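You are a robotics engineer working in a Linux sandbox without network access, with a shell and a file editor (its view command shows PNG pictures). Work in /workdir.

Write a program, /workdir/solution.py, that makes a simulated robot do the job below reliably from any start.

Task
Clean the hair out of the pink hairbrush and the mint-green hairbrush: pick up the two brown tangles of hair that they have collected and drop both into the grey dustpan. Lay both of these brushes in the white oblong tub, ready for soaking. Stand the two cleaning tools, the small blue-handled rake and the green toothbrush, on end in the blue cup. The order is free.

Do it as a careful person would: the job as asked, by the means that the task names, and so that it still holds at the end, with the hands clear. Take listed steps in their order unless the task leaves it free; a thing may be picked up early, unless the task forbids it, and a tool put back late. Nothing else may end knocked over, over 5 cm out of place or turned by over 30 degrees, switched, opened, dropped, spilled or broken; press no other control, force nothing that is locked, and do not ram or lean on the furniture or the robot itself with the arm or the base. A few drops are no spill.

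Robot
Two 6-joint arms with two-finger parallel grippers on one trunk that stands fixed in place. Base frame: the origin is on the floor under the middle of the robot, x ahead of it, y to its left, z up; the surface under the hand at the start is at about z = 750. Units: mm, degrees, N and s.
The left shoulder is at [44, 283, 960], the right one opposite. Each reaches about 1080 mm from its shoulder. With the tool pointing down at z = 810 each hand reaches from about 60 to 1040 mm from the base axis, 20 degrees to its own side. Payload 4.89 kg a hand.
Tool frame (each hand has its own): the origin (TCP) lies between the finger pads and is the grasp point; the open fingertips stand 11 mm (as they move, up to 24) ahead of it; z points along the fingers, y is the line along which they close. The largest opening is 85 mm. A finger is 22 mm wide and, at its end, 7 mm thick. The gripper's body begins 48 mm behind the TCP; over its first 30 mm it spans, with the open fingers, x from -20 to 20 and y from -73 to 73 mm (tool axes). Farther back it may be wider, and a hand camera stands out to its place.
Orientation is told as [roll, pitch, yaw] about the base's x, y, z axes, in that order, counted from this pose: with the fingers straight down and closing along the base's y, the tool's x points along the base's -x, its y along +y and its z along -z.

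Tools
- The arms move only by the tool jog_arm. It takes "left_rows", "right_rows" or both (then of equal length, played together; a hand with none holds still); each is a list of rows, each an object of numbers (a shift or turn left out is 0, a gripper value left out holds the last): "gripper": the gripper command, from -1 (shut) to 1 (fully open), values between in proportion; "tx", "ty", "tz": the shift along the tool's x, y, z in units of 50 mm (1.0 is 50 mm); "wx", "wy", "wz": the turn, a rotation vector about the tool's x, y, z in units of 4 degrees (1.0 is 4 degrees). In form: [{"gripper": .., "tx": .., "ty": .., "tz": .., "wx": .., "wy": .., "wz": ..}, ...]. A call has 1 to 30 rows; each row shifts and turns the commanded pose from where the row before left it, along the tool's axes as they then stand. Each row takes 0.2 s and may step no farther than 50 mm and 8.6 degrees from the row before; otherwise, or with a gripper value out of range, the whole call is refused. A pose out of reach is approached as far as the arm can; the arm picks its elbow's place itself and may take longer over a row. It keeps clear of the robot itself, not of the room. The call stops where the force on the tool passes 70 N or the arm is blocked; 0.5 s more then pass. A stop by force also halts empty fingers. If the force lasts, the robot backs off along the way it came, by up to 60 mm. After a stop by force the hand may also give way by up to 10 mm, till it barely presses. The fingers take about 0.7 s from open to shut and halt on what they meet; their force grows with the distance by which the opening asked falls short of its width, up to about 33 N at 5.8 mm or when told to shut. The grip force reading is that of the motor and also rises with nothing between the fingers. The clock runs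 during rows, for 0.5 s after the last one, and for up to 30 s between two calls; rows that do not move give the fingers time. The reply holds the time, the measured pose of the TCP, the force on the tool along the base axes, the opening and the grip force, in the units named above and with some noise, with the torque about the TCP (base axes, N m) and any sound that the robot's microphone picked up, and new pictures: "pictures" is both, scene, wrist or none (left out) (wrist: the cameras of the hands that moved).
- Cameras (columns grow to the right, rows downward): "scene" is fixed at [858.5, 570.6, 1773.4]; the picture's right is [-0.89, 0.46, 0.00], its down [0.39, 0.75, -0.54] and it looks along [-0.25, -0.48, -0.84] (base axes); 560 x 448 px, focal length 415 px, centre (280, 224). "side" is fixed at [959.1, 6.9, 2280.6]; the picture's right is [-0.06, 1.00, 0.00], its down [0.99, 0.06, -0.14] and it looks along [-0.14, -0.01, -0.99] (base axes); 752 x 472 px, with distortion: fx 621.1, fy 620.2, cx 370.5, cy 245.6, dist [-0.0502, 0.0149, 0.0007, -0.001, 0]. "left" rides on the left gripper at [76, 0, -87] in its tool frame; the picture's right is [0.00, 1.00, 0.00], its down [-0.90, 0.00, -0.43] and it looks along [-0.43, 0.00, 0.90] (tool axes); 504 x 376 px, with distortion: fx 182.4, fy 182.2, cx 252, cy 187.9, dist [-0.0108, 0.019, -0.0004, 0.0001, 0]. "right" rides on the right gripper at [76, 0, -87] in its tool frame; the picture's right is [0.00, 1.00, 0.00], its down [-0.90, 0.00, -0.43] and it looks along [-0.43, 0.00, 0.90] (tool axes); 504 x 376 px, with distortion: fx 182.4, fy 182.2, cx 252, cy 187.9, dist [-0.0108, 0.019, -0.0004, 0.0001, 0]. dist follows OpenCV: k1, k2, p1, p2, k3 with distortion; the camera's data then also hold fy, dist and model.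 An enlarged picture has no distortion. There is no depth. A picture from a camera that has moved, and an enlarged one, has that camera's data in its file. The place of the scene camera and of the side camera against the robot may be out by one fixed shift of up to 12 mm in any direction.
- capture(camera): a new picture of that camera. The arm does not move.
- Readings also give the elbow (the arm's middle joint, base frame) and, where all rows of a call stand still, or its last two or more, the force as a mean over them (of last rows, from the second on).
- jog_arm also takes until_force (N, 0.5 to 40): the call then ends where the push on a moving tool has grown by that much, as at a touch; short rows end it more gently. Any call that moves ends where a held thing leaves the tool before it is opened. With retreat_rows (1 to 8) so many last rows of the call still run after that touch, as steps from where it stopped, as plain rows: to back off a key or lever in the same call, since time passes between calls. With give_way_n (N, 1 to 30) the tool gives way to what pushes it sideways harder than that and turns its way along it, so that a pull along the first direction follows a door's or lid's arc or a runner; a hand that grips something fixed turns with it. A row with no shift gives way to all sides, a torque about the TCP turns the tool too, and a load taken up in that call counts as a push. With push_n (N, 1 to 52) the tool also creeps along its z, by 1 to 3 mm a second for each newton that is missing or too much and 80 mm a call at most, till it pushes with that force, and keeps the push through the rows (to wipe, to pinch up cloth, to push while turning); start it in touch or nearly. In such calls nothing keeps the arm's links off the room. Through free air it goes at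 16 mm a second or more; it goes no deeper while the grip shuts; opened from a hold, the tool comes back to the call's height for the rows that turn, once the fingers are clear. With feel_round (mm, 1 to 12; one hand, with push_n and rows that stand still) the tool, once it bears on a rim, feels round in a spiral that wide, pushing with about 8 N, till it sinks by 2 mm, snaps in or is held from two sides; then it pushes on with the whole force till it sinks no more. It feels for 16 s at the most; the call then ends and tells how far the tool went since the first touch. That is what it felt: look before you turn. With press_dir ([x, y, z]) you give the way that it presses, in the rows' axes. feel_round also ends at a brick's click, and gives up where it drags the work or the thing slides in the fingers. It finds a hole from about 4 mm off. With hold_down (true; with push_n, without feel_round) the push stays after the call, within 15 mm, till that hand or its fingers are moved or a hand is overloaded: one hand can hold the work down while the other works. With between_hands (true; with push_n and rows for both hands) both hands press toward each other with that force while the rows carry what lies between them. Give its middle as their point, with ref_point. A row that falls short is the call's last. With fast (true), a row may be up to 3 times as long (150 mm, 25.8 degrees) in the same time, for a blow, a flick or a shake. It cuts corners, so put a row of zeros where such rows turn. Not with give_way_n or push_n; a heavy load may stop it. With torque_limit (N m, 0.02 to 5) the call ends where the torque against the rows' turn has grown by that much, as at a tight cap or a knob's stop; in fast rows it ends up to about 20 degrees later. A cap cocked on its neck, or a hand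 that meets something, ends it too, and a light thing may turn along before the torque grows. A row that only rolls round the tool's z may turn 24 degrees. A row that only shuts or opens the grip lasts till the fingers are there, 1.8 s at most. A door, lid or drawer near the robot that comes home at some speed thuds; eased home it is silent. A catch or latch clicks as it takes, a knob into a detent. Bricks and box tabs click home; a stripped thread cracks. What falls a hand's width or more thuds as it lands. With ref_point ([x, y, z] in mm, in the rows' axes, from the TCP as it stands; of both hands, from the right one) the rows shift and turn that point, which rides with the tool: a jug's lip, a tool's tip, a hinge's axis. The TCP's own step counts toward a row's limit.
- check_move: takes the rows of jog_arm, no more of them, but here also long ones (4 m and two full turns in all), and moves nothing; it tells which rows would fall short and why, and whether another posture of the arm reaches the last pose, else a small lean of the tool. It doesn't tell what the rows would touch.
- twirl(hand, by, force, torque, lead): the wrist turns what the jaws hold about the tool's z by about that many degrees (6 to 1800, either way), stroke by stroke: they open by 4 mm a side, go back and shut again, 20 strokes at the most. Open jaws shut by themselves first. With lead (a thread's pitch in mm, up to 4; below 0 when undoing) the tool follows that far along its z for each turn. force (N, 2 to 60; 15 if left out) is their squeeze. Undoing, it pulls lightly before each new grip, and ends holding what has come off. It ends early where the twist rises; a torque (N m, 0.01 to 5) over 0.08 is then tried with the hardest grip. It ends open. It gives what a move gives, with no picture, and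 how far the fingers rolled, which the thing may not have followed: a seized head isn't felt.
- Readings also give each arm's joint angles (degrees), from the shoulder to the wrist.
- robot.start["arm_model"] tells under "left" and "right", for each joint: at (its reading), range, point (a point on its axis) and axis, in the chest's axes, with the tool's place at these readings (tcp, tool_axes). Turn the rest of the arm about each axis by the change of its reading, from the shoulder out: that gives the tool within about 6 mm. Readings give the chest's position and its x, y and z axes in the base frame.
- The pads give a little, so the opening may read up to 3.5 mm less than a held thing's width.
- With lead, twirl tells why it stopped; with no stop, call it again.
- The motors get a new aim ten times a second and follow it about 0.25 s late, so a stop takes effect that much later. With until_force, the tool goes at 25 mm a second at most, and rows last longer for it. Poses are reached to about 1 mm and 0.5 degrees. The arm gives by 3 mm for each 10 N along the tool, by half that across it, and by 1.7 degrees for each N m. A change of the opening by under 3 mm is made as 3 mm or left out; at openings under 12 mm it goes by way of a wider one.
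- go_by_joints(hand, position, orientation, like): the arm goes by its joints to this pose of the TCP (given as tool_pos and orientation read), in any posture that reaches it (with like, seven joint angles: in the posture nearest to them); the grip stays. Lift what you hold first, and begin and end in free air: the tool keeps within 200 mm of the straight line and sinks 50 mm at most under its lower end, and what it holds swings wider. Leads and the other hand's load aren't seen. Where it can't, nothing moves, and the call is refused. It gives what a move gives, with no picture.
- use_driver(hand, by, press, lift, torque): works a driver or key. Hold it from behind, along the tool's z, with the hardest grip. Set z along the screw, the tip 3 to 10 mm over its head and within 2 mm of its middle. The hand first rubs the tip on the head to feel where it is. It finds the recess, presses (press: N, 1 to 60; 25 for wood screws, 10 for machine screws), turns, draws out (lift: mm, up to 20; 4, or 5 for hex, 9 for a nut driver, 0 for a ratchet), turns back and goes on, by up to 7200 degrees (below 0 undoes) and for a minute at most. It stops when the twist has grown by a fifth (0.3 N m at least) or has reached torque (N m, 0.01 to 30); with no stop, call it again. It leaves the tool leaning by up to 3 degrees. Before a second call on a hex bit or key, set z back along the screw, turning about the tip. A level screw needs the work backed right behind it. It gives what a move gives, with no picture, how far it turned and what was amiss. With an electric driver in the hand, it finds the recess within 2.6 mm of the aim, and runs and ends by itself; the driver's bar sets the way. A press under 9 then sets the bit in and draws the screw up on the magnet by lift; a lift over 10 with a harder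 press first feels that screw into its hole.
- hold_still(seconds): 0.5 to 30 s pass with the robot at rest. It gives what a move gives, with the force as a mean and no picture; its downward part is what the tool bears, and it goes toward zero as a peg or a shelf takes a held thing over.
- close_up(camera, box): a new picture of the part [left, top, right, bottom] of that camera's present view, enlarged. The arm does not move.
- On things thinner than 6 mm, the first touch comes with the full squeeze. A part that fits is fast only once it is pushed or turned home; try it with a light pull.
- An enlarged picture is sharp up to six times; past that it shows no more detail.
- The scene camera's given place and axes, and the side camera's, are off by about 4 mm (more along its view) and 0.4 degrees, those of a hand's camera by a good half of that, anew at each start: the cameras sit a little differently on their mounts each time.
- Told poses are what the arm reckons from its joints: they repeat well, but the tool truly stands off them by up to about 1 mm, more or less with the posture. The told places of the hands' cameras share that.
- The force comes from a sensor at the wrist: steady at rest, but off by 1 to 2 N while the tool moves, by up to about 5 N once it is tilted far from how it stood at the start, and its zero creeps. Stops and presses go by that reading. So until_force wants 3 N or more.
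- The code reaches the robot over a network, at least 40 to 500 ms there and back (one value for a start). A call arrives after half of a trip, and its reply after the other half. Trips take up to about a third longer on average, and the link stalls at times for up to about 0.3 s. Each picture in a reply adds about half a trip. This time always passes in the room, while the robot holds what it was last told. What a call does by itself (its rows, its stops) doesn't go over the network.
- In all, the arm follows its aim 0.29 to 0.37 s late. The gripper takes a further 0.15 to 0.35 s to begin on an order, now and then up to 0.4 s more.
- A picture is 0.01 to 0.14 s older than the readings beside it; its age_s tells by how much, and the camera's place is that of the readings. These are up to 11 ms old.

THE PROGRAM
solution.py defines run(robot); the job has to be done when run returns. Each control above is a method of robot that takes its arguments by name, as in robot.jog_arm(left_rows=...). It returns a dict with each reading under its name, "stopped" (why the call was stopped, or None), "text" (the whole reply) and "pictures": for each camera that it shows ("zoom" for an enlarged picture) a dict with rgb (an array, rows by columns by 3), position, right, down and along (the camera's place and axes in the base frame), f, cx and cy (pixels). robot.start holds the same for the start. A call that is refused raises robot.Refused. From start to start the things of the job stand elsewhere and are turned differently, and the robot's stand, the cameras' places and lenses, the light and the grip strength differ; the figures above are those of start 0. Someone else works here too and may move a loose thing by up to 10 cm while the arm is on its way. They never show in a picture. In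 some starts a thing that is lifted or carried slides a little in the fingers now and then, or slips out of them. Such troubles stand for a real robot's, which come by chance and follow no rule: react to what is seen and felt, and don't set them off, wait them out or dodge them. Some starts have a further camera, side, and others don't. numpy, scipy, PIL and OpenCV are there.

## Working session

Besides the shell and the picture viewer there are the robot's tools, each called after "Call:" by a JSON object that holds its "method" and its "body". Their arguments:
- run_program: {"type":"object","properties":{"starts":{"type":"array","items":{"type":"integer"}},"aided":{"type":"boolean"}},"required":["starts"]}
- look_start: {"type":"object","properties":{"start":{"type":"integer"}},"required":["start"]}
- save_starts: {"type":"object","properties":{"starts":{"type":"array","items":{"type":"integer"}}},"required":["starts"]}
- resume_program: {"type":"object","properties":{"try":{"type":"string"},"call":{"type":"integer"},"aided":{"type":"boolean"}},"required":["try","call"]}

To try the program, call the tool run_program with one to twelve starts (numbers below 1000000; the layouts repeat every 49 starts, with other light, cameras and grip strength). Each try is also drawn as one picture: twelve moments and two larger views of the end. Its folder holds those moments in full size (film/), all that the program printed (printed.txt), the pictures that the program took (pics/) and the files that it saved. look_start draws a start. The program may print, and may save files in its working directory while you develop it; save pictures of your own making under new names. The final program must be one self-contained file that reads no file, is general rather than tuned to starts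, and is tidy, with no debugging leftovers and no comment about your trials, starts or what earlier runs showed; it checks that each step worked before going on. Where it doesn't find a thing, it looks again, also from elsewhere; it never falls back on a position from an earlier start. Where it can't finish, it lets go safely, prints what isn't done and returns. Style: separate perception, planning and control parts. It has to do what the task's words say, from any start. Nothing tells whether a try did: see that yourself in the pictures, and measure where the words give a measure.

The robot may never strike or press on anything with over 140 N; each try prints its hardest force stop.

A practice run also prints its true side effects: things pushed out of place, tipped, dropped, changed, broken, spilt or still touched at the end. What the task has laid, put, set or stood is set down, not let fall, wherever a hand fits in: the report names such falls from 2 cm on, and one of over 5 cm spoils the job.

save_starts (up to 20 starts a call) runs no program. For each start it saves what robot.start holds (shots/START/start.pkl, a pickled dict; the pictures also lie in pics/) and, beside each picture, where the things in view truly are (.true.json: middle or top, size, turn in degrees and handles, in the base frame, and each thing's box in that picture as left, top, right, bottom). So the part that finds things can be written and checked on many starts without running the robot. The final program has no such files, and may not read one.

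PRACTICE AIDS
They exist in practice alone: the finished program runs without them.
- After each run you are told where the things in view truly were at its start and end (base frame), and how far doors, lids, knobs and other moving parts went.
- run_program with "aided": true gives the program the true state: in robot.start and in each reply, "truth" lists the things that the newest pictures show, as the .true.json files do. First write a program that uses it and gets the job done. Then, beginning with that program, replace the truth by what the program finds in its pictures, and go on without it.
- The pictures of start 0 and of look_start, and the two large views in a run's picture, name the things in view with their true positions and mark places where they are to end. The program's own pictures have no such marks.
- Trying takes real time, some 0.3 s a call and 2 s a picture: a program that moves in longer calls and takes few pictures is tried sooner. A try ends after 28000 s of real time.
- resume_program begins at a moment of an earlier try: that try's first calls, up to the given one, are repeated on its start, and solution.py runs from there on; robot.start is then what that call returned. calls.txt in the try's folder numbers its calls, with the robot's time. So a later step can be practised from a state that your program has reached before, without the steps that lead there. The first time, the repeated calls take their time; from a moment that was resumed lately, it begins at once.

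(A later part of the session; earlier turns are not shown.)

```bash
cd /workdir && cat src/a_head.py src/b_perception.py | head -520
```

```text
"""Clean two hairbrushes, lay them in the tub and stand the cleaning tools in the cup.

Perception fits shape-and-colour models to the pictures of the hand cameras.
Planning chooses grasps, releases and paths with a kinematic and collision model.
Control carries the plans out, looks again before every touch and checks every step.
Lengths are in mm and angles in degrees; poses are 4 x 4 matrices in the base frame.
"""

import copy
import functools
import itertools
from collections import Counter, namedtuple

import cv2
import numpy as np
from scipy.spatial.transform import Rotation, Slerp

# =============================================================================
# The things of the job, and geometry
# =============================================================================

TABLE = 750.0
HANDS = ("left", "right")
PINK, MINT = "pink hairbrush", "mint hairbrush"
RAKE, TOOTHBRUSH = "rake", "toothbrush"
TUB, DUSTPAN, CUP = "tub", "dustpan", "cup"
TANGLE, TANGLES = "hair tangle", 2
BRUSHES = (MINT, PINK)
TOOLS = (RAKE, TOOTHBRUSH)
RODS = BRUSHES + TOOLS
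VESSELS = (TUB, DUSTPAN, CUP)

# The counter is a dark top before a longer white one; its frame is where the dark one's right end meets the seam.
COUNTER_FRONT, COUNTER_BACK, COUNTER_RIGHT, COUNTER_LEFT = -328.0, 395.0, -215.0, 940.0
TUB_FLOOR, TUB_HEIGHT = 3.0, 74.0
PAN_FLOOR = 3.0
CUP_FLOOR, CUP_HEIGHT = 7.0, 100.0
BRISTLE_HEIGHT = 29.0
OPEN = 85.0
UP = np.array([0.0, 0.0, 1.0])

# A thing's own frame has its origin on the table under its middle, and x along it:
# toward a brush's head, the dustpan's lip, and the end that a tool is to stand on.
# A rod's axis is `height` up; its grips are (x, width) pairs, best first, and one serves to stand it up.
# Its tops are (x, height) pairs: places where a fingertip can press on it.
Rod = namedtuple("Rod", "half_length height grips standing_grip tops")
BRUSH = Rod(112, 6, ((-10, 22), (-35, 25), (-75, 34)), None, ((-50, 13), (-80, 13), (-20, 13), (60, 27), (85, 27)))
ROD = {PINK: BRUSH, MINT: BRUSH,
       RAKE: Rod(61, 6, ((-15, 18), (-47, 18), (6, 18)), (-47, 18), ((-15, 12), (-45, 12), (10, 12), (38, 9))),
       TOOTHBRUSH: Rod(95, 4, ((18, 13), (-9, 10), (55, 14)), (-9, 10), ((15, 9), (45, 9), (75, 9), (-45, 6)))}

# Each thing as boxes in its own frame: (x from, x to, y from, y to, top). The cup's is an eighth of its wall.
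BRUSH_BOXES = [(-112, -40, -17, 17, 14), (-40, 10, -12, 12, 14), (10, 112, -24, 24, BRISTLE_HEIGHT)]
BOXES = {
    PINK: BRUSH_BOXES, MINT: BRUSH_BOXES,
    RAKE: [(-61, 19, -9, 9, 12), (19, 61, -19, 19, 14)],
    TOOTHBRUSH: [(-95, -60, -7, 7, 17), (-60, 95, -7, 7, 11)],
    CUP: [(31, 37, -15, 15, CUP_HEIGHT)],
    TUB: [(-135, 135, 70, 76, TUB_HEIGHT), (-135, 135, -76, -70, TUB_HEIGHT),
          (129, 135, -76, 76, TUB_HEIGHT), (-135, -129, -76, 76, TUB_HEIGHT),
          (-130, 130, 65, 72, 35), (-130, 130, -72, -65, 35), (124, 130, -72, 72, 35), (-130, -124, -72, 72, 35)],
    DUSTPAN: [(-171, -40, -13, 13, 64), (-43, -26, -123, 123, 55), (-43, 60, 117, 123, 55),
              (-43, 60, -123, -117, 55), (60, 150, 117, 123, 36), (60, 150, -123, -117, 36)],
}


def shift(*offset):
    """The translation by a vector, or by three numbers."""
    pose = np.eye(4)
    pose[:3, 3] = np.ravel(offset)
    return pose


def turn(axis, degrees):
    """Rotations about x, y or z; `degrees` may be an array."""
    angle = np.radians(degrees)
    i, j = {"x": (1, 2), "y": (2, 0), "z": (0, 1)}[axis]
    pose = np.zeros(np.shape(angle) + (4, 4)) + np.eye(4)
    pose[..., i, i] = pose[..., j, j] = np.cos(angle)
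    pose[..., j, i] = np.sin(angle)
    pose[..., i, j] = -np.sin(angle)
    return pose


DOWN = turn("y", 180)


def flat(x, y, yaw=0.0, z=TABLE):
    """The pose of a thing that rests level at this place."""
    pose = turn("z", np.broadcast_arrays(yaw, x, y, z)[0])
    pose[..., 0, 3], pose[..., 1, 3], pose[..., 2, 3] = x, y, z
    return pose


def moved(pose, offset):
    result = np.array(pose)
    result[..., :3, 3] += offset
    return result


def carry(pose, points):
    """Points (n x 3) of a pose's own frame, in the outer frame."""
    return np.asarray(points, float) @ np.swapaxes(pose[..., :3, :3], -1, -2) + pose[..., None, :3, 3]


def spot(pose, *point):
    return carry(pose, np.reshape(point, (1, 3)))[..., 0, :]


def inverse(pose):
    return np.linalg.inv(pose)


def yaw_of(pose):
    return np.degrees(np.arctan2(pose[..., 1, 0], pose[..., 0, 0]))


def gap(a, b):
    return np.linalg.norm(a[..., :3, 3] - b[..., :3, 3], axis=-1)


def twist(a, b):
    """The angle between the orientations of two poses."""
    trace = np.sum(a[..., :3, :3] * b[..., :3, :3], axis=(-1, -2))
    return np.degrees(np.arccos(np.clip((trace - 1) / 2, -1, 1)))


def unit(vector):
    return vector / (np.linalg.norm(vector, axis=-1, keepdims=True) + 1e-9)


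def ramp(value, zero, one):
    return np.clip((value - zero) / (one - zero), 0, 1)


def lattice(*axes):
    return np.array(list(itertools.product(*axes)), float)


def rod_ends(name):
    return lattice((-ROD[name].half_length, ROD[name].half_length), [0], [0])


def fingertip(opening):
    """How far the fingertips stand ahead of the TCP at this opening."""
    return np.sqrt(57.5 ** 2 - (opening / 2 - 5.7) ** 2) - 33.0


def gripper_spheres(opening):
    """Spheres (x, y, z, radius), in the tool frame, that fill the fingers and the palm."""
    inner, tip = opening / 2, fingertip(opening)
    finger = [(x, inner + 4, tip - back, 4) for x in (-7, 0, 7) for back in (4, 12, 20)]
    finger += [(x, inner + 7, tip - 28, 7) for x in (-5, 5)]
    finger += [(x, inner + out, tip - back, 8) for x in (-10, 10) for out, back in ((9, 43), (17, 45))]
    knuckle = np.array([inner + 25, tip - 52])
    crank = np.array([56 + 0.09 * opening, -64 - 0.27 * opening])
    finger += [(x, *at, 9) for x in (-8, 8) for at in np.linspace(knuckle, crank, 5)]
    finger += [(x, *at, 9) for x in (-11, 11) for at in np.linspace([inner + 8, tip - 45], [13, -77], 5)[1:]]
    finger += [(0, 42, -78, 16)]
    finger = np.array(finger)
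    return np.vstack([finger, finger * [1, -1, 1, 1], [(0, -18, -88, 28), (0, 18, -88, 28)]])


# =============================================================================
# Perception
# =============================================================================

class View:
    """One picture, as per-pixel evidence of colours and edges, with its camera's geometry."""

    def __init__(self, picture, tool=None, opening=None):
        self.position = np.array(picture["position"], float)
        self.axes = np.array([picture["right"], picture["down"], picture["along"]], float)
        self.focal = np.array([picture["f"], picture.get("fy", picture["f"])], float)
        self.centre = np.array([picture["cx"], picture["cy"]], float) - 0.5
        self.distortion = np.array(picture.get("dist", np.zeros(5)), float)
        rgb = np.asarray(picture["rgb"], np.float32)
        self.rays = self._rays(*rgb.shape[:2])
        seen = self._clear_of_fingers(rgb.shape[:2], tool, opening)
        evidence = {**self._colours(rgb, seen > 0), **self._edges(rgb), "seen": seen}
        self.maps = {name: (value * seen).astype(np.float32) for name, value in evidence.items()}

    def _rays(self, rows, columns):
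        pixels = np.dstack(np.meshgrid(np.arange(columns), np.arange(rows)))
        bent = (pixels - self.centre) / self.focal
        radii = np.linspace(1e-6, 2.0, 400)
        scales = self._swell(radii ** 2)
        straight = bent / np.interp(np.linalg.norm(bent, axis=2), radii * scales, scales)[..., None]
        return (straight @ self.axes[:2] + self.axes[2]).astype(np.float32)

    def _swell(self, square):
        k1, k2, _, _, k3 = self.distortion
        return 1 + square * (k1 + square * (k2 + square * k3))

    def _clear_of_fingers(self, shape, tool, opening):
        seen = np.ones(shape, np.float32)
        if tool is not None:
            spheres = gripper_spheres(opening)
            shell = unit(lattice(*[(-1, 0, 1)] * 3))
            for centre, radius in zip(carry(tool, spheres[:, :3]), spheres[:, 3]):
                cv2.fillConvexPoly(seen, self._silhouette(centre + shell * (radius + 2.5)), 0)
        return seen

    @staticmethod
    def _colours(rgb, seen):
        """Soft colour classes from red and blue against green, with the colour cast taken out."""
        smooth = cv2.GaussianBlur(rgb, (0, 0), 1.0)
        lit = smooth[seen & (smooth[..., 1] >= np.percentile(smooth[..., 1][seen], 35))] + 1
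        level = np.log(smooth / np.median(lit / lit[:, 1:2], axis=0) + 4)
        red, blue = level[..., 0] - level[..., 1], level[..., 2] - level[..., 1]
        brightness = smooth[..., 1] / np.median(lit[:, 1])
        pale = ramp(brightness, 0.25, 0.45)
        return {
            "pink": ramp(red, 0.05, 0.12) * ramp(blue, 0.08, 0.03) * ramp(blue, -0.20, -0.12) * pale,
            "mint": ramp(red, -0.025, -0.06) * ramp(red, -0.22, -0.15) * ramp(np.abs(blue), 0.11, 0.06) * pale,
            "green": ramp(np.maximum(red, blue), -0.08, -0.28),
            "steel": ramp(red, -0.10, -0.32) * ramp(blue, 0.02, 0.08) * ramp(red + blue, 0.0, -0.06),
            "navy": ramp(blue, 0.12, 0.35) * ramp(red, 0.08, 0.02) * ramp(red + blue, -0.06, 0.02),
            "brown": (ramp(red - blue, 0.14, 0.30) * ramp(blue + 0.55 * red, 0.0, -0.05)
                      * ramp(blue + 2.5 * red, -0.05, 0.03)),
            "white": ramp(np.maximum(np.abs(red), np.abs(blue)), 0.18, 0.12) * ramp(brightness, 0.2, 0.3),
            "light": ramp(level[..., 1] - cv2.blur(level[..., 1], (81, 81)), -0.3, 0.1),
        }

    def _edges(self, rgb):
        """Edge strength times the cosine and sine of twice the edge normal's heading."""
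        grey = np.log(cv2.GaussianBlur(rgb.mean(axis=2), (0, 0), 0.7) + 25)
        down, right = np.gradient(grey)
        strength = right ** 2 + down ** 2
        strength /= strength + 0.022 ** 2
        plane = np.cross(self.rays, right[..., None] * self.axes[1] - down[..., None] * self.axes[0])
        heading = 2 * np.arctan2(plane[..., 1], plane[..., 0])
        maps = {"cos": strength * np.cos(heading), "sin": strength * np.sin(heading), "rough": strength}
        return {name: cv2.GaussianBlur(value, (0, 0), 1.0) for name, value in maps.items()}

    def without(self, name, pose):
        """This view less the part that the cup or a rod at this pose hides."""
        if name == CUP:
            parts = [np.vstack([ring(28, 0), ring(39, CUP_HEIGHT)])]
        else:
            parts = [lattice((x0 - 3, x1 + 3), (y0 - 2, y1 + 2), (0, top)) for x0, x1, y0, y1, top in BOXES[name]]
        clear = np.ones(self.rays.shape[:2], np.float32)
        for corners in parts:
            cv2.fillConvexPoly(clear, self._silhouette(carry(pose, corners)), 0)
        view = copy.copy(self)
        view.maps = {evidence: value * clear for evidence, value in self.maps.items()}
        return view

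    def _silhouette(self, points):
        return cv2.convexHull(self.project(points).clip(-5000, 5000).astype(np.int32))

    def project(self, points):
        local = (points - self.position) @ self.axes.T
        straight = (local[..., :2] / np.maximum(local[..., 2:], 1.0)).clip(-3, 3)
        bent = straight * self._swell(np.sum(straight ** 2, axis=-1, keepdims=True))
        return (bent * self.focal + self.centre).astype(np.float32)

    def sample(self, name, pixels):
        return cv2.remap(self.maps[name], pixels, None, cv2.INTER_LINEAR)

    def miss(self, rays, point):
        """By how much rays from the camera pass a point."""
        return np.linalg.norm(np.cross(unit(rays), point - self.position), axis=-1)

    def on_level(self, rays, z):
        """Where rays from the camera meet the level plane at this height."""
        return self.position + rays * (z - self.position[2]) / np.minimum(rays[..., 2:], -1e-3)


Cue = namedtuple("Cue", "evidence points weight tangents", defaults=[None])
Fit = namedtuple("Fit", "pose score")


def trace(corners, spacing):
    """Evenly spaced points along a line of (x, y, z) corners, with its direction at each."""
    corners = np.array(corners, float)
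    length = np.r_[0, np.cumsum(np.linalg.norm(np.diff(corners, axis=0), axis=1))]
    stations = np.linspace(0, length[-1], max(2, int(length[-1] / spacing)) + 1)
    ends = np.column_stack([np.interp(stations, length, column) for column in corners.T])
    return (ends[1:] + ends[:-1]) / 2, unit(np.diff(ends, axis=0))


def outline(profile, z):
    """The closed outline of a part that is given as (x, half width) pairs."""
    side = [(x, half, z) for x, half in profile]
    return side + [(x, -half, z) for x, half in reversed(profile)] + side[:1]


def ring(radius, z):
    angles = np.linspace(2 * np.pi, 0, 25)
    return np.column_stack([radius * np.cos(angles), radius * np.sin(angles), np.full(25, z)])


def edge(corners, weight, spacing=8):
    points, tangents = trace(corners, spacing)
    return [Cue("edge", points, weight, tangents)]


def edge_pair(corners, weight, spacing=8):
    return edge(corners, weight, spacing) + edge(np.multiply(corners, (1, -1, 1)), weight, spacing)


def patch(colour, corners, weight, spacing=6):
    """The colour is to be found just inside the outline, and not outside it."""
    points, tangents = trace(corners, spacing)
    outward = np.resize([1.5, 4.0], len(points))[:, None] * np.cross(UP, tangents)
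    return [Cue(colour, points - outward, weight), Cue(colour, points + outward, -weight)]


def boundary(evidence, x, z, side, across=(-1, 1)):
    """Along a rod's top, the evidence is found on this side (1 or -1) of x, and not on the other."""
    depths = np.array([0.5, 1.5, 3, 5, 7])
    return [Cue(evidence, lattice(x + sign * side * depths, across, [z]), 0.3 * sign) for sign in (1, -1)]


def brush_cues(colour):
    handle = outline([(-112, 5), (-108, 12), (-100, 16), (-85, 17.5), (-68, 17), (-50, 15), (-30, 12)], 7)
    neck = [(-30, 12, 7), (-10, 10.5, 7), (1, 10.5, 7), (8, 12, 7), (21, 17, 7)]
    head = range(48, 105, 8)
    return (patch(colour, handle, 0.4, 7) + edge(handle, 0.25, 10) + edge_pair(neck, 0.05)
            + [Cue(colour, lattice((-36, -33, 3, 6, 14), (-4, 4), [12]), 0.25),
               Cue(colour, lattice((-29, -26, -15, -4, -1), (-4, 4), [12]), -0.25),
               Cue(colour, lattice(head, (-10, 0, 10), [13]), 0.15),
               Cue(colour, np.vstack([lattice(head, (-29, 29), [13]), lattice([118], range(-9, 10, 3), [9])]), -0.15),
               Cue("rough", lattice(range(35, 110, 18), (-14, 14), [18]), 0.1)])


def toothbrush_cues():
    handle = outline([(0, 5.5), (20, 7), (45, 7.5), (71, 7)], 6)
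    neck = [(0, 5.5, 4), (-52, 3.3, 3), (-64, 6.5, 3), (-92, 6.5, 3)]
    butt = [(70, 7, 5), (90, 6, 4), (95, 0, 4), (90, -6, 4), (70, -7, 5)]
    return patch("green", handle, 0.7, 3) + edge_pair(neck, 0.15) + edge(butt, 0.1)


def rake_cues():
    tines = [edge([(22, 7 * side, 8), (52, 15 * side, 9)], 0.04) for side in (-1, -0.5, 0, 0.5, 1)]
    return sum(tines, patch("steel", outline([(-61, 9), (19, 9)], 7), 1.0, 3))


def tub_cues():
    rim = [(-133, 54), (-131, 63), (-122, 72), (-113, 74), (113, 74), (122, 72), (131, 63), (133, 54)]
    return edge(outline(rim, TUB_HEIGHT), 1.4, 10)


def dustpan_cues():
    wall = [(-38, 120, 52), (40, 120, 42), (165, 120, 6)]
    grip = [(-160, 11, 54), (-45, 10, 48)]
    return (edge([(128, -118, 3), (128, 118, 3)], 0.3, 14) + edge([(172, -118, 0), (172, 118, 0)], 0.2, 14)
            + edge([(-40, -118, 52), (-40, 118, 52)], 0.25, 14)
            + edge_pair(wall, 0.12, 14) + edge_pair(grip, 0.12, 14)
            + [Cue("edge", lattice([-32], range(-100, 101, 20), [50]), 0.2, np.tile([0.0, 1.0, 0.0], (11, 1))),
               Cue("light", lattice([115], range(-90, 91, 30), [3]), 0.2),
               Cue("light", lattice([150], range(-90, 91, 30), [3]), -0.2)])


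def cup_cues():
    bands = ((35.5, CUP_HEIGHT, 0.35), (32, CUP_HEIGHT, 0.2), (31, 50, 0.15), (26.5, 2, 0.3))
    return edge(ring(36, CUP_HEIGHT), 0.2) + [Cue("navy", ring(radius, z)[1:], weight) for radius, z, weight in bands]


MODELS = {PINK: brush_cues("pink"), MINT: brush_cues("mint"), TOOTHBRUSH: toothbrush_cues(), RAKE: rake_cues(),
          TUB: tub_cues(), DUSTPAN: dustpan_cues(), CUP: cup_cues()}
END_CUES = {PINK: boundary("pink", -111.5, 10, 1) + boundary("pink", -27.5, 11, -1) + boundary("pink", 3, 11, 1),
            MINT: boundary("mint", -111.5, 10, 1) + boundary("mint", -27.5, 11, -1) + boundary("mint", 3, 11, 1),
            TOOTHBRUSH: boundary("green", -0.5, 8, 1) + boundary("green", 69.5, 8, -1),
            RAKE: (boundary("steel", -59.5, 12, 1) + edge([(-61, -6, 9), (-61, 6, 9)], 0.25, 2)
                   + boundary("steel", 16.5, 12, -1) + 2 * boundary("rough", 54.5, 9, -1, range(-14, 15, 4)))}
HEADINGS = {TUB: np.arange(0, 180, 3), DUSTPAN: np.arange(0, 360, 3), CUP: [0]}
WORK_AREA = (np.array([150.0, -600.0]), np.array([1250.0, 620.0]))


def match(views, cues, poses, least_seen=0.7):
    """How well the cues fit the pictures at each of the poses; about 1 for a clear fit."""
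    found, seen = np.zeros(len(poses)), np.zeros(len(poses))
    for cue in cues:
        points = carry(poses, cue.points)
        value = looks = 0
        for view in views:
            pixels = view.project(points)
            looks = looks + view.sample("seen", pixels)
            if cue.evidence == "edge":
                normals = np.cross(points - view.position, cue.tangents @ np.swapaxes(poses[:, :3, :3], 1, 2))
                heading = 2 * np.arctan2(normals[..., 1], normals[..., 0])
                value = value + np.cos(heading) * view.sample("cos", pixels)
                value = value + np.sin(heading) * view.sample("sin", pixels)
            else:
                value = value + view.sample(cue.evidence, pixels)
        found += cue.weight * np.mean(value / np.maximum(looks, 1), axis=1)
        seen += abs(cue.weight) * np.mean(np.minimum(looks, 1), axis=1)
    return found / np.maximum(seen / sum(abs(cue.weight) for cue in cues), least_seen)


def mosaic(views, name, low, high, z, step):
    """One kind of evidence on a level grid, averaged over the views; indexed by x, then y."""
    xs, ys = np.meshgrid(np.arange(low[0], high[0], step), np.arange(low[1], high[1], step), indexing="ij")
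    points = np.dstack([xs, ys, np.full(xs.shape, z)])
    value = looks = 0
    for view in views:
        pixels = view.project(points)
        value, looks = value + view.sample(name, pixels), looks + view.sample("seen", pixels)
    return value / np.maximum(looks, 1)


def sweep(views, name, low, high, rests, count=4, step=4.0, border=55):
    """The most promising poses of a thing, resting in one of the given ways, in a rectangle of the table."""
    layers = {}

    def layer(evidence, z):
        key = evidence, 8 * round(z / 8)
        if key not in layers:
            grid = mosaic(views, evidence, low - border * step, high + border * step, TABLE + key[1], step)
            layers[key] = cv2.GaussianBlur(grid, (0, 0), 0.7)
        return layers[key]

    size = np.array(layer("seen", 0).shape) - 2 * border
    peaks = []
    for yaw, rest in itertools.product(HEADINGS.get(name, range(0, 360, 5)), rests):
        total = np.zeros(size, np.float32)
        for cue in MODELS[name]:
            points = carry(turn("z", yaw) @ rest, cue.points)
            weights = {cue.evidence: np.ones(len(points))}
            if cue.evidence == "edge":
                heading = 2 * (np.arctan2(cue.tangents[:, 1], cue.tangents[:, 0]) + np.radians(yaw + 90))
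                weights = {"cos": np.cos(heading), "sin": np.sin(heading)}
            cells = np.round(points[:, :2] / step).astype(int) + border
            for evidence, shares in weights.items():
                for (i, j), z, share in zip(cells, points[:, 2], shares * cue.weight / len(points)):
                    cv2.scaleAdd(layer(evidence, z)[i:i + size[0], j:j + size[1]], share, total, total)
        cell = np.unravel_index(np.argmax(total), total.shape)
        peaks.append((total[cell], flat(*(low + step * np.array(cell)), yaw) @ rest))
    chosen = []
    for _, pose in sorted(peaks, key=lambda peak: -peak[0]):
        if all(gap(pose, other) > 25 or twist(pose, other) > 25 for other in chosen):
            chosen.append(pose)
    return chosen[:count]


def climb(score, steps, rounds=10):
    """The small change, with its score, that a pattern search from zero finds best."""
    pattern = lattice(*[(0, -1, 1, -2, 2) if len(steps) <= 3 else (0, -2, 2)] * len(steps)) * steps
    best = np.zeros(len(steps))
    for _ in range(rounds):
        scores = score(best + pattern)
        best = best + pattern[np.argmax(scores)]
        pattern = pattern * 0.8
    return best, scores.max()


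def nudged(pose, x, y, yaw, rise=0.0, pitch=0.0):
    """A pose shifted along the base's axes, turned about the vertical and tipped lengthwise."""
    origin = pose[:3, 3]
    return flat(origin[0] + x, origin[1] + y, yaw, origin[2] + rise) @ shift(-origin) @ pose @ turn("y", pitch)


def settle(views, name, pose, least_seen, steps=(1.5, 1.5, 1.2)):
    """The pose near this one that fits best, and its score."""
    change, score = climb(lambda changes: match(views, MODELS[name], nudged(pose, *changes.T), least_seen), steps)
    return Fit(nudged(pose, *change), score)


def best_of(fits):
    return max(fits, key=lambda fit: fit.score)


def locate(views, name, near=None, radius=140.0):
    """The best fit of a thing that rests level, anywhere or near the pose that it is thought to have."""
    if near is None:
        return best_of(settle(views, name, pose, 0.7) for pose in sweep(views, name, *WORK_AREA, [np.eye(4)]))
    poses = sweep(views, name, near[:2, 3] - radius, near[:2, 3] + radius, [np.eye(4)], count=7)
    unmoved = settle(views, name, near, 0.45)
    other = best_of(settle(views, name, pose, 0.6 if name in TOOLS else 0.45) for pose in poses)
    return other if other.score > unmoved.score + 0.08 else unmoved


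def locate_propped(views, name, point, radius=200.0):
    """The best fit, in views from several sides, of a rod that may lean on or lie across another thing."""
    pitches = np.arange(-64, 65, 8)
    rests = list(moved(turn("y", pitches), ROD[name].half_length * np.abs(np.sin(np.radians(pitches)))[:, None] * UP))
    rests += [shift(0, 0, height) @ turn("y", pitch) for height in (20, 38, 56, 74, 98) for pitch in (-8, 0, 8)]
    poses = sweep(views, name, point[:2] - radius, point[:2] + radius, rests, count=6)
    fit = best_of(settle(views, name, pose, 0.7, (2, 2, 1.5, 3, 2)) for pose in poses)
    return settle(views, name, fit.pose, 0.7, (1, 1, 1, 2, 1.5))


def locate_counter(views):
    """The best fit of the counter's frame: first of its long edges, then of its right ends."""
    across = range(-300, 501, 40)
    cues = [Cue("light", lattice([15, 25], across, [0]), 0.5), Cue("light", lattice([-25, -35], across, [0]), -0.5)]
    for x, weight in ((0, 0.4), (COUNTER_BACK, 0.3), (COUNTER_FRONT, 0.2)):
        cues += edge([(x, -300, 0), (x, 500, 0)], weight, 25)
    poses = flat(*lattice(range(350, 950, 2), [0], range(-10, 11)).T)
    scores = match(views, cues, poses)
    ends = (edge([(COUNTER_FRONT, 0, 0), (0, 0, 0)], 1, 15)
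            + edge([(20, COUNTER_RIGHT, 0), (COUNTER_BACK - 30, COUNTER_RIGHT, 0)], 1, 15)
            + [Cue("light", lattice(range(40, 300, 30), [COUNTER_RIGHT + 12 * side], [0]), side) for side in (1, -1)])
    poses = poses[np.argmax(scores)] @ flat(0, np.arange(-600, -100, 2), z=0)
    return Fit(poses[np.argmax(match(views, ends, poses))], scores.max())


def camera_error(picture, tool):
    """By how much, in tool axes, a hand's camera misplaces things, judged by its own open finger pads."""
    cues = (edge_pair([(11, 43, 5.5), (11, 43, -27), (11, 49, -27), (11, 49, 5.5)], 0.25, 3)
            + edge_pair([(11, 49, 7.5), (11, 43, 7.5)], 0.08, 2)
            + edge_pair([(11, 43, 8.5), (-11, 43, 8.5), (-11, 43, -27)], 0.17, 3))
    view = View(picture)

    def score(errors):
        return match([view], cues, tool @ flat(*errors.T[:2], z=errors[:, 2]))

    coarse = lattice(*[np.arange(-7.5, 8, 1.5)] * 3)
    start = coarse[np.argmax(score(coarse))]
    change, best = climb(lambda changes: score(start + changes), (0.4, 0.4, 0.4))
    return start + change if best > 0.5 else np.zeros(3)


def slid_pose(view, name, tool, held):
    """The pose in the tool frame of a rod that has plainly slid or swung from where it was held, else None."""
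    pivot = shift(0, 0, fingertip(20) - ROD[name].height)

    def slid(along, swing, aside, skew):
```

```bash
cd /workdir && sed -n 12,22p runs/030_start450/log.txt | cut -c1-200; cat src/a_head.py src/b_perception.py | sed -n '520,740p'
```

```text
   9.8   36       locate cup [ 826. -311.  750.] 4 score 0.91 err 1.8 1.8 0.0
   9.8   39       locate mint hairbrush [1025.  115.  750.] 61 score 0.64 err 2.1 -0.8 0.7
   9.8   43       locate pink hairbrush [ 842. -160.  750.] 30 score 0.95 err 1.9 -0.3 -0.3
   9.8   45       locate rake [522. 319. 750.] -92 score 0.83 err -1.2 1.0 0.1
   9.8   48       locate toothbrush [445. 267. 750.] 90 score 0.93 err 0.4 -0.9 -0.1
   9.8   48       tangles [([918, -112, 780], 'pink hairbrush'), ([1040, 142, 794], 'mint hairbrush')] true [[919, -112, 781], [1044, 138, 794]]
   9.8   69 #9 jog r 10 press_on/home_in/park [398.0, -639.9, 1172.3] [0, 0, 0] w 85.2 F [0.4, 0.2, 0.8] 
  27.2   79 #10 jog l 15 press_on/home_in [703.6, -196.6, 872.1] [45, 0, -92] w 85.2 F [-1.7, 0.2, -0.8] 
  31.9   81 #11 capture left press_on/home_in shot 4
  31.9   81       TRUTH dustpan ([661.0, 18.0, 782.0], -90.0, 0)
  31.9   82       locate pink hairbrush [ 843. -162.  750.] 31 score 0.88 err 1.7 -2.6 1.0
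    def slid(along, swing, aside, skew):
        return pivot @ turn("y", swing) @ turn("z", skew) @ inverse(pivot) @ held @ flat(along, aside, z=0)

    def score(along, swing, aside, skew):
        doubt = 0.02 * abs(along) + 0.005 * abs(swing) + 0.01 * (abs(aside) + abs(skew))
        poses = tool @ slid(along, swing, aside, skew)
        return match([view], MODELS[name] + END_CUES[name], poses, least_seen=1.0) - doubt

    sideways, _ = climb(lambda changes: score(0, 0, *changes.T), (0.4, 0.4))
    _, unmoved = climb(lambda changes: score(*changes.T, *sideways), (0.12, 0.16))
    coarse = lattice(range(-40, 41), range(-60, 61, 2))
    start = coarse[np.argmax(score(*coarse.T, *sideways))]
    change, best = climb(lambda changes: score(*(start + changes).T, *sideways), (0.4, 0.7))
    return slid(*(start + change), *sideways) if best > max(unmoved + 0.06, 0.9) else None


def hair_rays(view):
    """The mean ray of each brown patch in a picture that has a tangle's size."""
    brown = view.maps["brown"]
    depth = (view.position[2] - TABLE - 20) / np.maximum(-view.rays[..., 2], 1e-3)
    area = brown * depth ** 2 / np.prod(view.focal) / np.linalg.norm(view.rays, axis=2)
    spread = 3.0 * view.focal[0] / (view.position[2] - TABLE)
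    density = cv2.GaussianBlur(brown, (0, 0), spread)
    count, labels = cv2.connectedComponents((density > 0.25).astype(np.uint8))
    patches = (labels == label for label in range(1, count))
    return [np.average(view.rays[inside], axis=0, weights=area[inside])
            for inside in patches if 90 < area[inside].sum() < 2600 and density[inside].max() > 0.7]


def hair_at(view, point, radius):
    """Whether hair is seen that near to a point."""
    return view.maps["brown"][view.miss(view.rays, point) < radius].sum() > 4


def standing_pose(views, name, cup):
    """The pose of a tool that leans in the cup, by where it shows in the cup's mouth; None where it doesn't."""
    rim, rod = spot(cup, 0, 0, CUP_HEIGHT), ROD[name]
    poses = (cup @ turn("z", np.arange(0, 360, 10)) @ shift(-17, 0, CUP_FLOOR) @ turn("y", 116)
             @ shift(-rod.half_length, 0, -rod.height))
    colours, least_area, stretch = {RAKE: (["steel"], 100, range(-60, 19, 4)),
                                    TOOTHBRUSH: (["green", "white"], 40, range(-94, 70, 4))}[name]
    handle = carry(poses, lattice(stretch, [0], [rod.height]))

    def in_mouth(view, rays):
        return np.linalg.norm(view.on_level(rays, rim[2]) - rim, axis=-1) < (36 if name == RAKE else 29)

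    agreement = []
    for view in views:
        colour = sum(view.maps[each] for each in colours) * in_mouth(view, view.rays)
        colour[colour < 0.5] = 0
        if colour.sum() * ((rim - view.position) @ view.axes[2]) ** 2 / np.prod(view.focal) > least_area:
            rays = handle - view.position
            expected = unit(np.sum(rays * in_mouth(view, rays)[..., None], axis=1))
            agreement.append(expected @ unit(np.tensordot(colour, view.rays, 2)))
    return poses[np.argmax(sum(agreement))] if agreement else None


Tangle = namedtuple("Tangle", "point support")
Perch = namedtuple("Perch", "height back front half_width")
PERCHES = {MINT: Perch(44, 5, 120, 32), PINK: Perch(30, 15, 120, 26),
           TUB: Perch(10, -125, 125, 65), DUSTPAN: Perch(10, -40, 172, 120)}


class Scene:
    """Where everything is believed to be."""

    LEAST_SCORE = {PINK: 0.45, MINT: 0.45, RAKE: 0.45, TOOTHBRUSH: 0.5, TUB: 0.6, DUSTPAN: 0.62, CUP: 0.7}

    def __init__(self):
        self.counter = None
        self.poses = {}
        self.standing = {}
        self.tangles = []

    def survey(self, views):
        """Find everything anew in pictures that cover the counter."""
        counter, score = locate_counter(views)
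        if score > 0.4 or self.counter is None:
            self.counter = counter
        self.poses, self.tangles = {}, []
        for name in VESSELS + RODS:
            self.find(views, name)
        self.find_tangles(views)

    def find(self, views, name, near=None):
        """Update one thing from pictures; tell whether it was seen."""
        pose, score = locate(self._past_cup(views, name), name, near)
        as_expected = near is not None and gap(pose, near) < 12
        return self._accept(name, Fit(pose, score + 0.12 * as_expected))

    def find_anyhow(self, views, name, point):
        """Update one thing, however it lies, from views of a place from several sides."""
        fit = locate(self._past_cup(views, name), name, flat(*point[:2]), radius=200)
        if name in RODS:
            propped = locate_propped(views, name, point)
            raised = carry(propped.pose, rod_ends(name))[:, 2].max() > TABLE + 10
            if raised and propped.score > fit.score + 0.05:
                fit = propped
        # In the tub a brush may lie on its side against the wall, so there its colour counts double.
        if name in BRUSHES and self.within(TUB, [fit.pose[:3, 3]]):
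            colour = [cue for cue in MODELS[name] if cue.evidence in ("pink", "mint")]
            fit = Fit(fit.pose, fit.score + match(views, colour, fit.pose[None])[0])
        return self._accept(name, fit)

    def _past_cup(self, views, name):
        """The views in which to look for a thing: a rod may lie partly behind the cup."""
        return [view.without(CUP, self.poses[CUP]) for view in views] if name in RODS and CUP in self.poses else views

    def _accept(self, name, fit):
        if fit.score < self.LEAST_SCORE[name] or name in TOOLS and self._ends_in_cup(name, fit.pose):
            return False
        self.place(name, fit.pose)
        return True

    def place(self, name, pose):
        """Believe a thing to have this pose; the tangles on it go along."""
        motion = pose @ inverse(self.poses.get(name, pose))
        self.tangles = [Tangle(spot(motion, point) if support == name else point, support)
                        for point, support in self.tangles]
        self.poses[name] = pose
        self.standing.pop(name, None)

    def _ends_in_cup(self, name, pose):
        ends = carry(inverse(self.poses[CUP]) @ pose, rod_ends(name)) if CUP in self.poses else []
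        return any(np.hypot(x, y) < 27 and z < CUP_HEIGHT - 20 for x, y, z in ends)

    def find_standing(self, views):
        """Update which tools stand in the cup, from views into it."""
        poses = {name: standing_pose(views, name, self.poses[CUP]) for name in TOOLS if name not in self.poses}
        self.standing = {name: pose for name, pose in poses.items() if pose is not None}

    def is_seen(self, view, name, pose, strictness):
        """Whether a thing fits this pose in a view that may show only a part of it."""
        return match([view], MODELS[name], pose[None], least_seen=0.3)[0] > strictness * self.LEAST_SCORE[name]

    def is_unmoved(self, view, name):
        [view] = self._past_cup([view], name)
        pose, _ = locate([view], name, self.poses[name])
        return gap(pose, self.poses[name]) < (8 if name in RODS else 12) and self.is_seen(view, name, pose, 0.8)

    def find_tangles(self, views, near=None, radius=160.0):
        """Update the tangles, all of them or those round a point; return the ones seen."""
        def in_range(tangle):
            return near is None or np.linalg.norm(tangle.point[:2] - near[:2]) < radius

        found = [tangle for tangle in self._tangles_in(views) if in_range(tangle)]
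        others = [tangle for tangle in self.tangles if not in_range(tangle)]
        self.tangles = sorted(others + found, key=lambda each: (each.support is None, abs(each.point[1])))[:TANGLES]
        return found

    def follow_tangle(self, view, tangle):
        """Replace a loose tangle by the one that is seen nearest to it, and return that; or None."""
        def distance(other):
            return np.linalg.norm(other.point - tangle.point)

        seen = [each for each in self._tangles_in([view]) if not self.within(DUSTPAN, [each.point])]
        nearest = min((each for each in seen if distance(each) < 160), key=distance, default=None)
        if nearest:
            self.tangles = [nearest if each is tangle else each for each in self.tangles]
        return nearest

    def _tangles_in(self, views):
        sightings = [(view, unit(ray)) for view in views for ray in hair_rays(view)]
        found = []
        for view, ray in sorted(sightings, key=lambda sighting: sighting[1][2]):
            tangle = self._tangle_on(view, ray, [sighting for sighting in sightings if sighting[0] is not view])
            if self.inset(tangle.point) > -20 and all(view.miss(ray, other.point) > 35 for other in found):
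                found.append(tangle)
        return found

    def _tangle_on(self, view, ray, other_sightings):
        """The tangle seen along a ray: where other sightings or beliefs put it, else on the highest thing met."""
        def doubt(tangle):
            misses = [other.miss(other_ray, tangle.point) for other, other_ray in other_sightings]
            return min([12] + (misses or [np.linalg.norm(known.point - tangle.point) for known in self.tangles]))

        def is_over(name, point):
            x, y, _ = spot(inverse(self.poses[name]), point)
            return PERCHES[name].back < x < PERCHES[name].front and abs(y) < PERCHES[name].half_width

        known = [name for name in PERCHES if name in self.poses]
        candidates = [Tangle(view.on_level(ray, self.poses[name][2, 3] + PERCHES[name].height), name) for name in known]
        candidates = [tangle for tangle in candidates if is_over(tangle.support, tangle.point)]
        on_table = view.on_level(ray, TABLE + 6)
        if not candidates or not any(is_over(name, on_table) for name in known):
            candidates.append(Tangle(on_table, None))
        return min(candidates, key=doubt)

    def inset(self, points):
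        """How far inside the counter's edges the points are."""
        x, y, _ = np.moveaxis((points - self.counter[:3, 3]) @ self.counter[:3, :3], -1, 0)
        from_right = np.maximum(y, np.minimum(x, y - COUNTER_RIGHT))
        return np.min([x - COUNTER_FRONT, COUNTER_BACK - x, from_right, COUNTER_LEFT - y], axis=0)

    def within(self, vessel, points):
        """Whether all the points lie over the floor of the tub or of the dustpan."""
        if vessel not in self.poses:
            return False
        middle, half = {TUB: ((0, 0), (132, 73)), DUSTPAN: ((42, 0), (84, 122))}[vessel]
        return bool(np.all(np.abs(carry(inverse(self.poses[vessel]), points)[:, :2] - middle) < half))

    def loose_tangles(self):
        return [tangle for tangle in self.tangles if not self.within(DUSTPAN, [tangle.point])]

    def hair_on(self, name):
        return next((tangle for tangle in self.tangles if tangle.support == name), None)

    def is_home(self, name):
        if name in TOOLS:
            return name in self.standing
        return name in self.poses and self.within(TUB, carry(self.poses[name], [(-108, 0, 0), (108, 0, 0)]))
```

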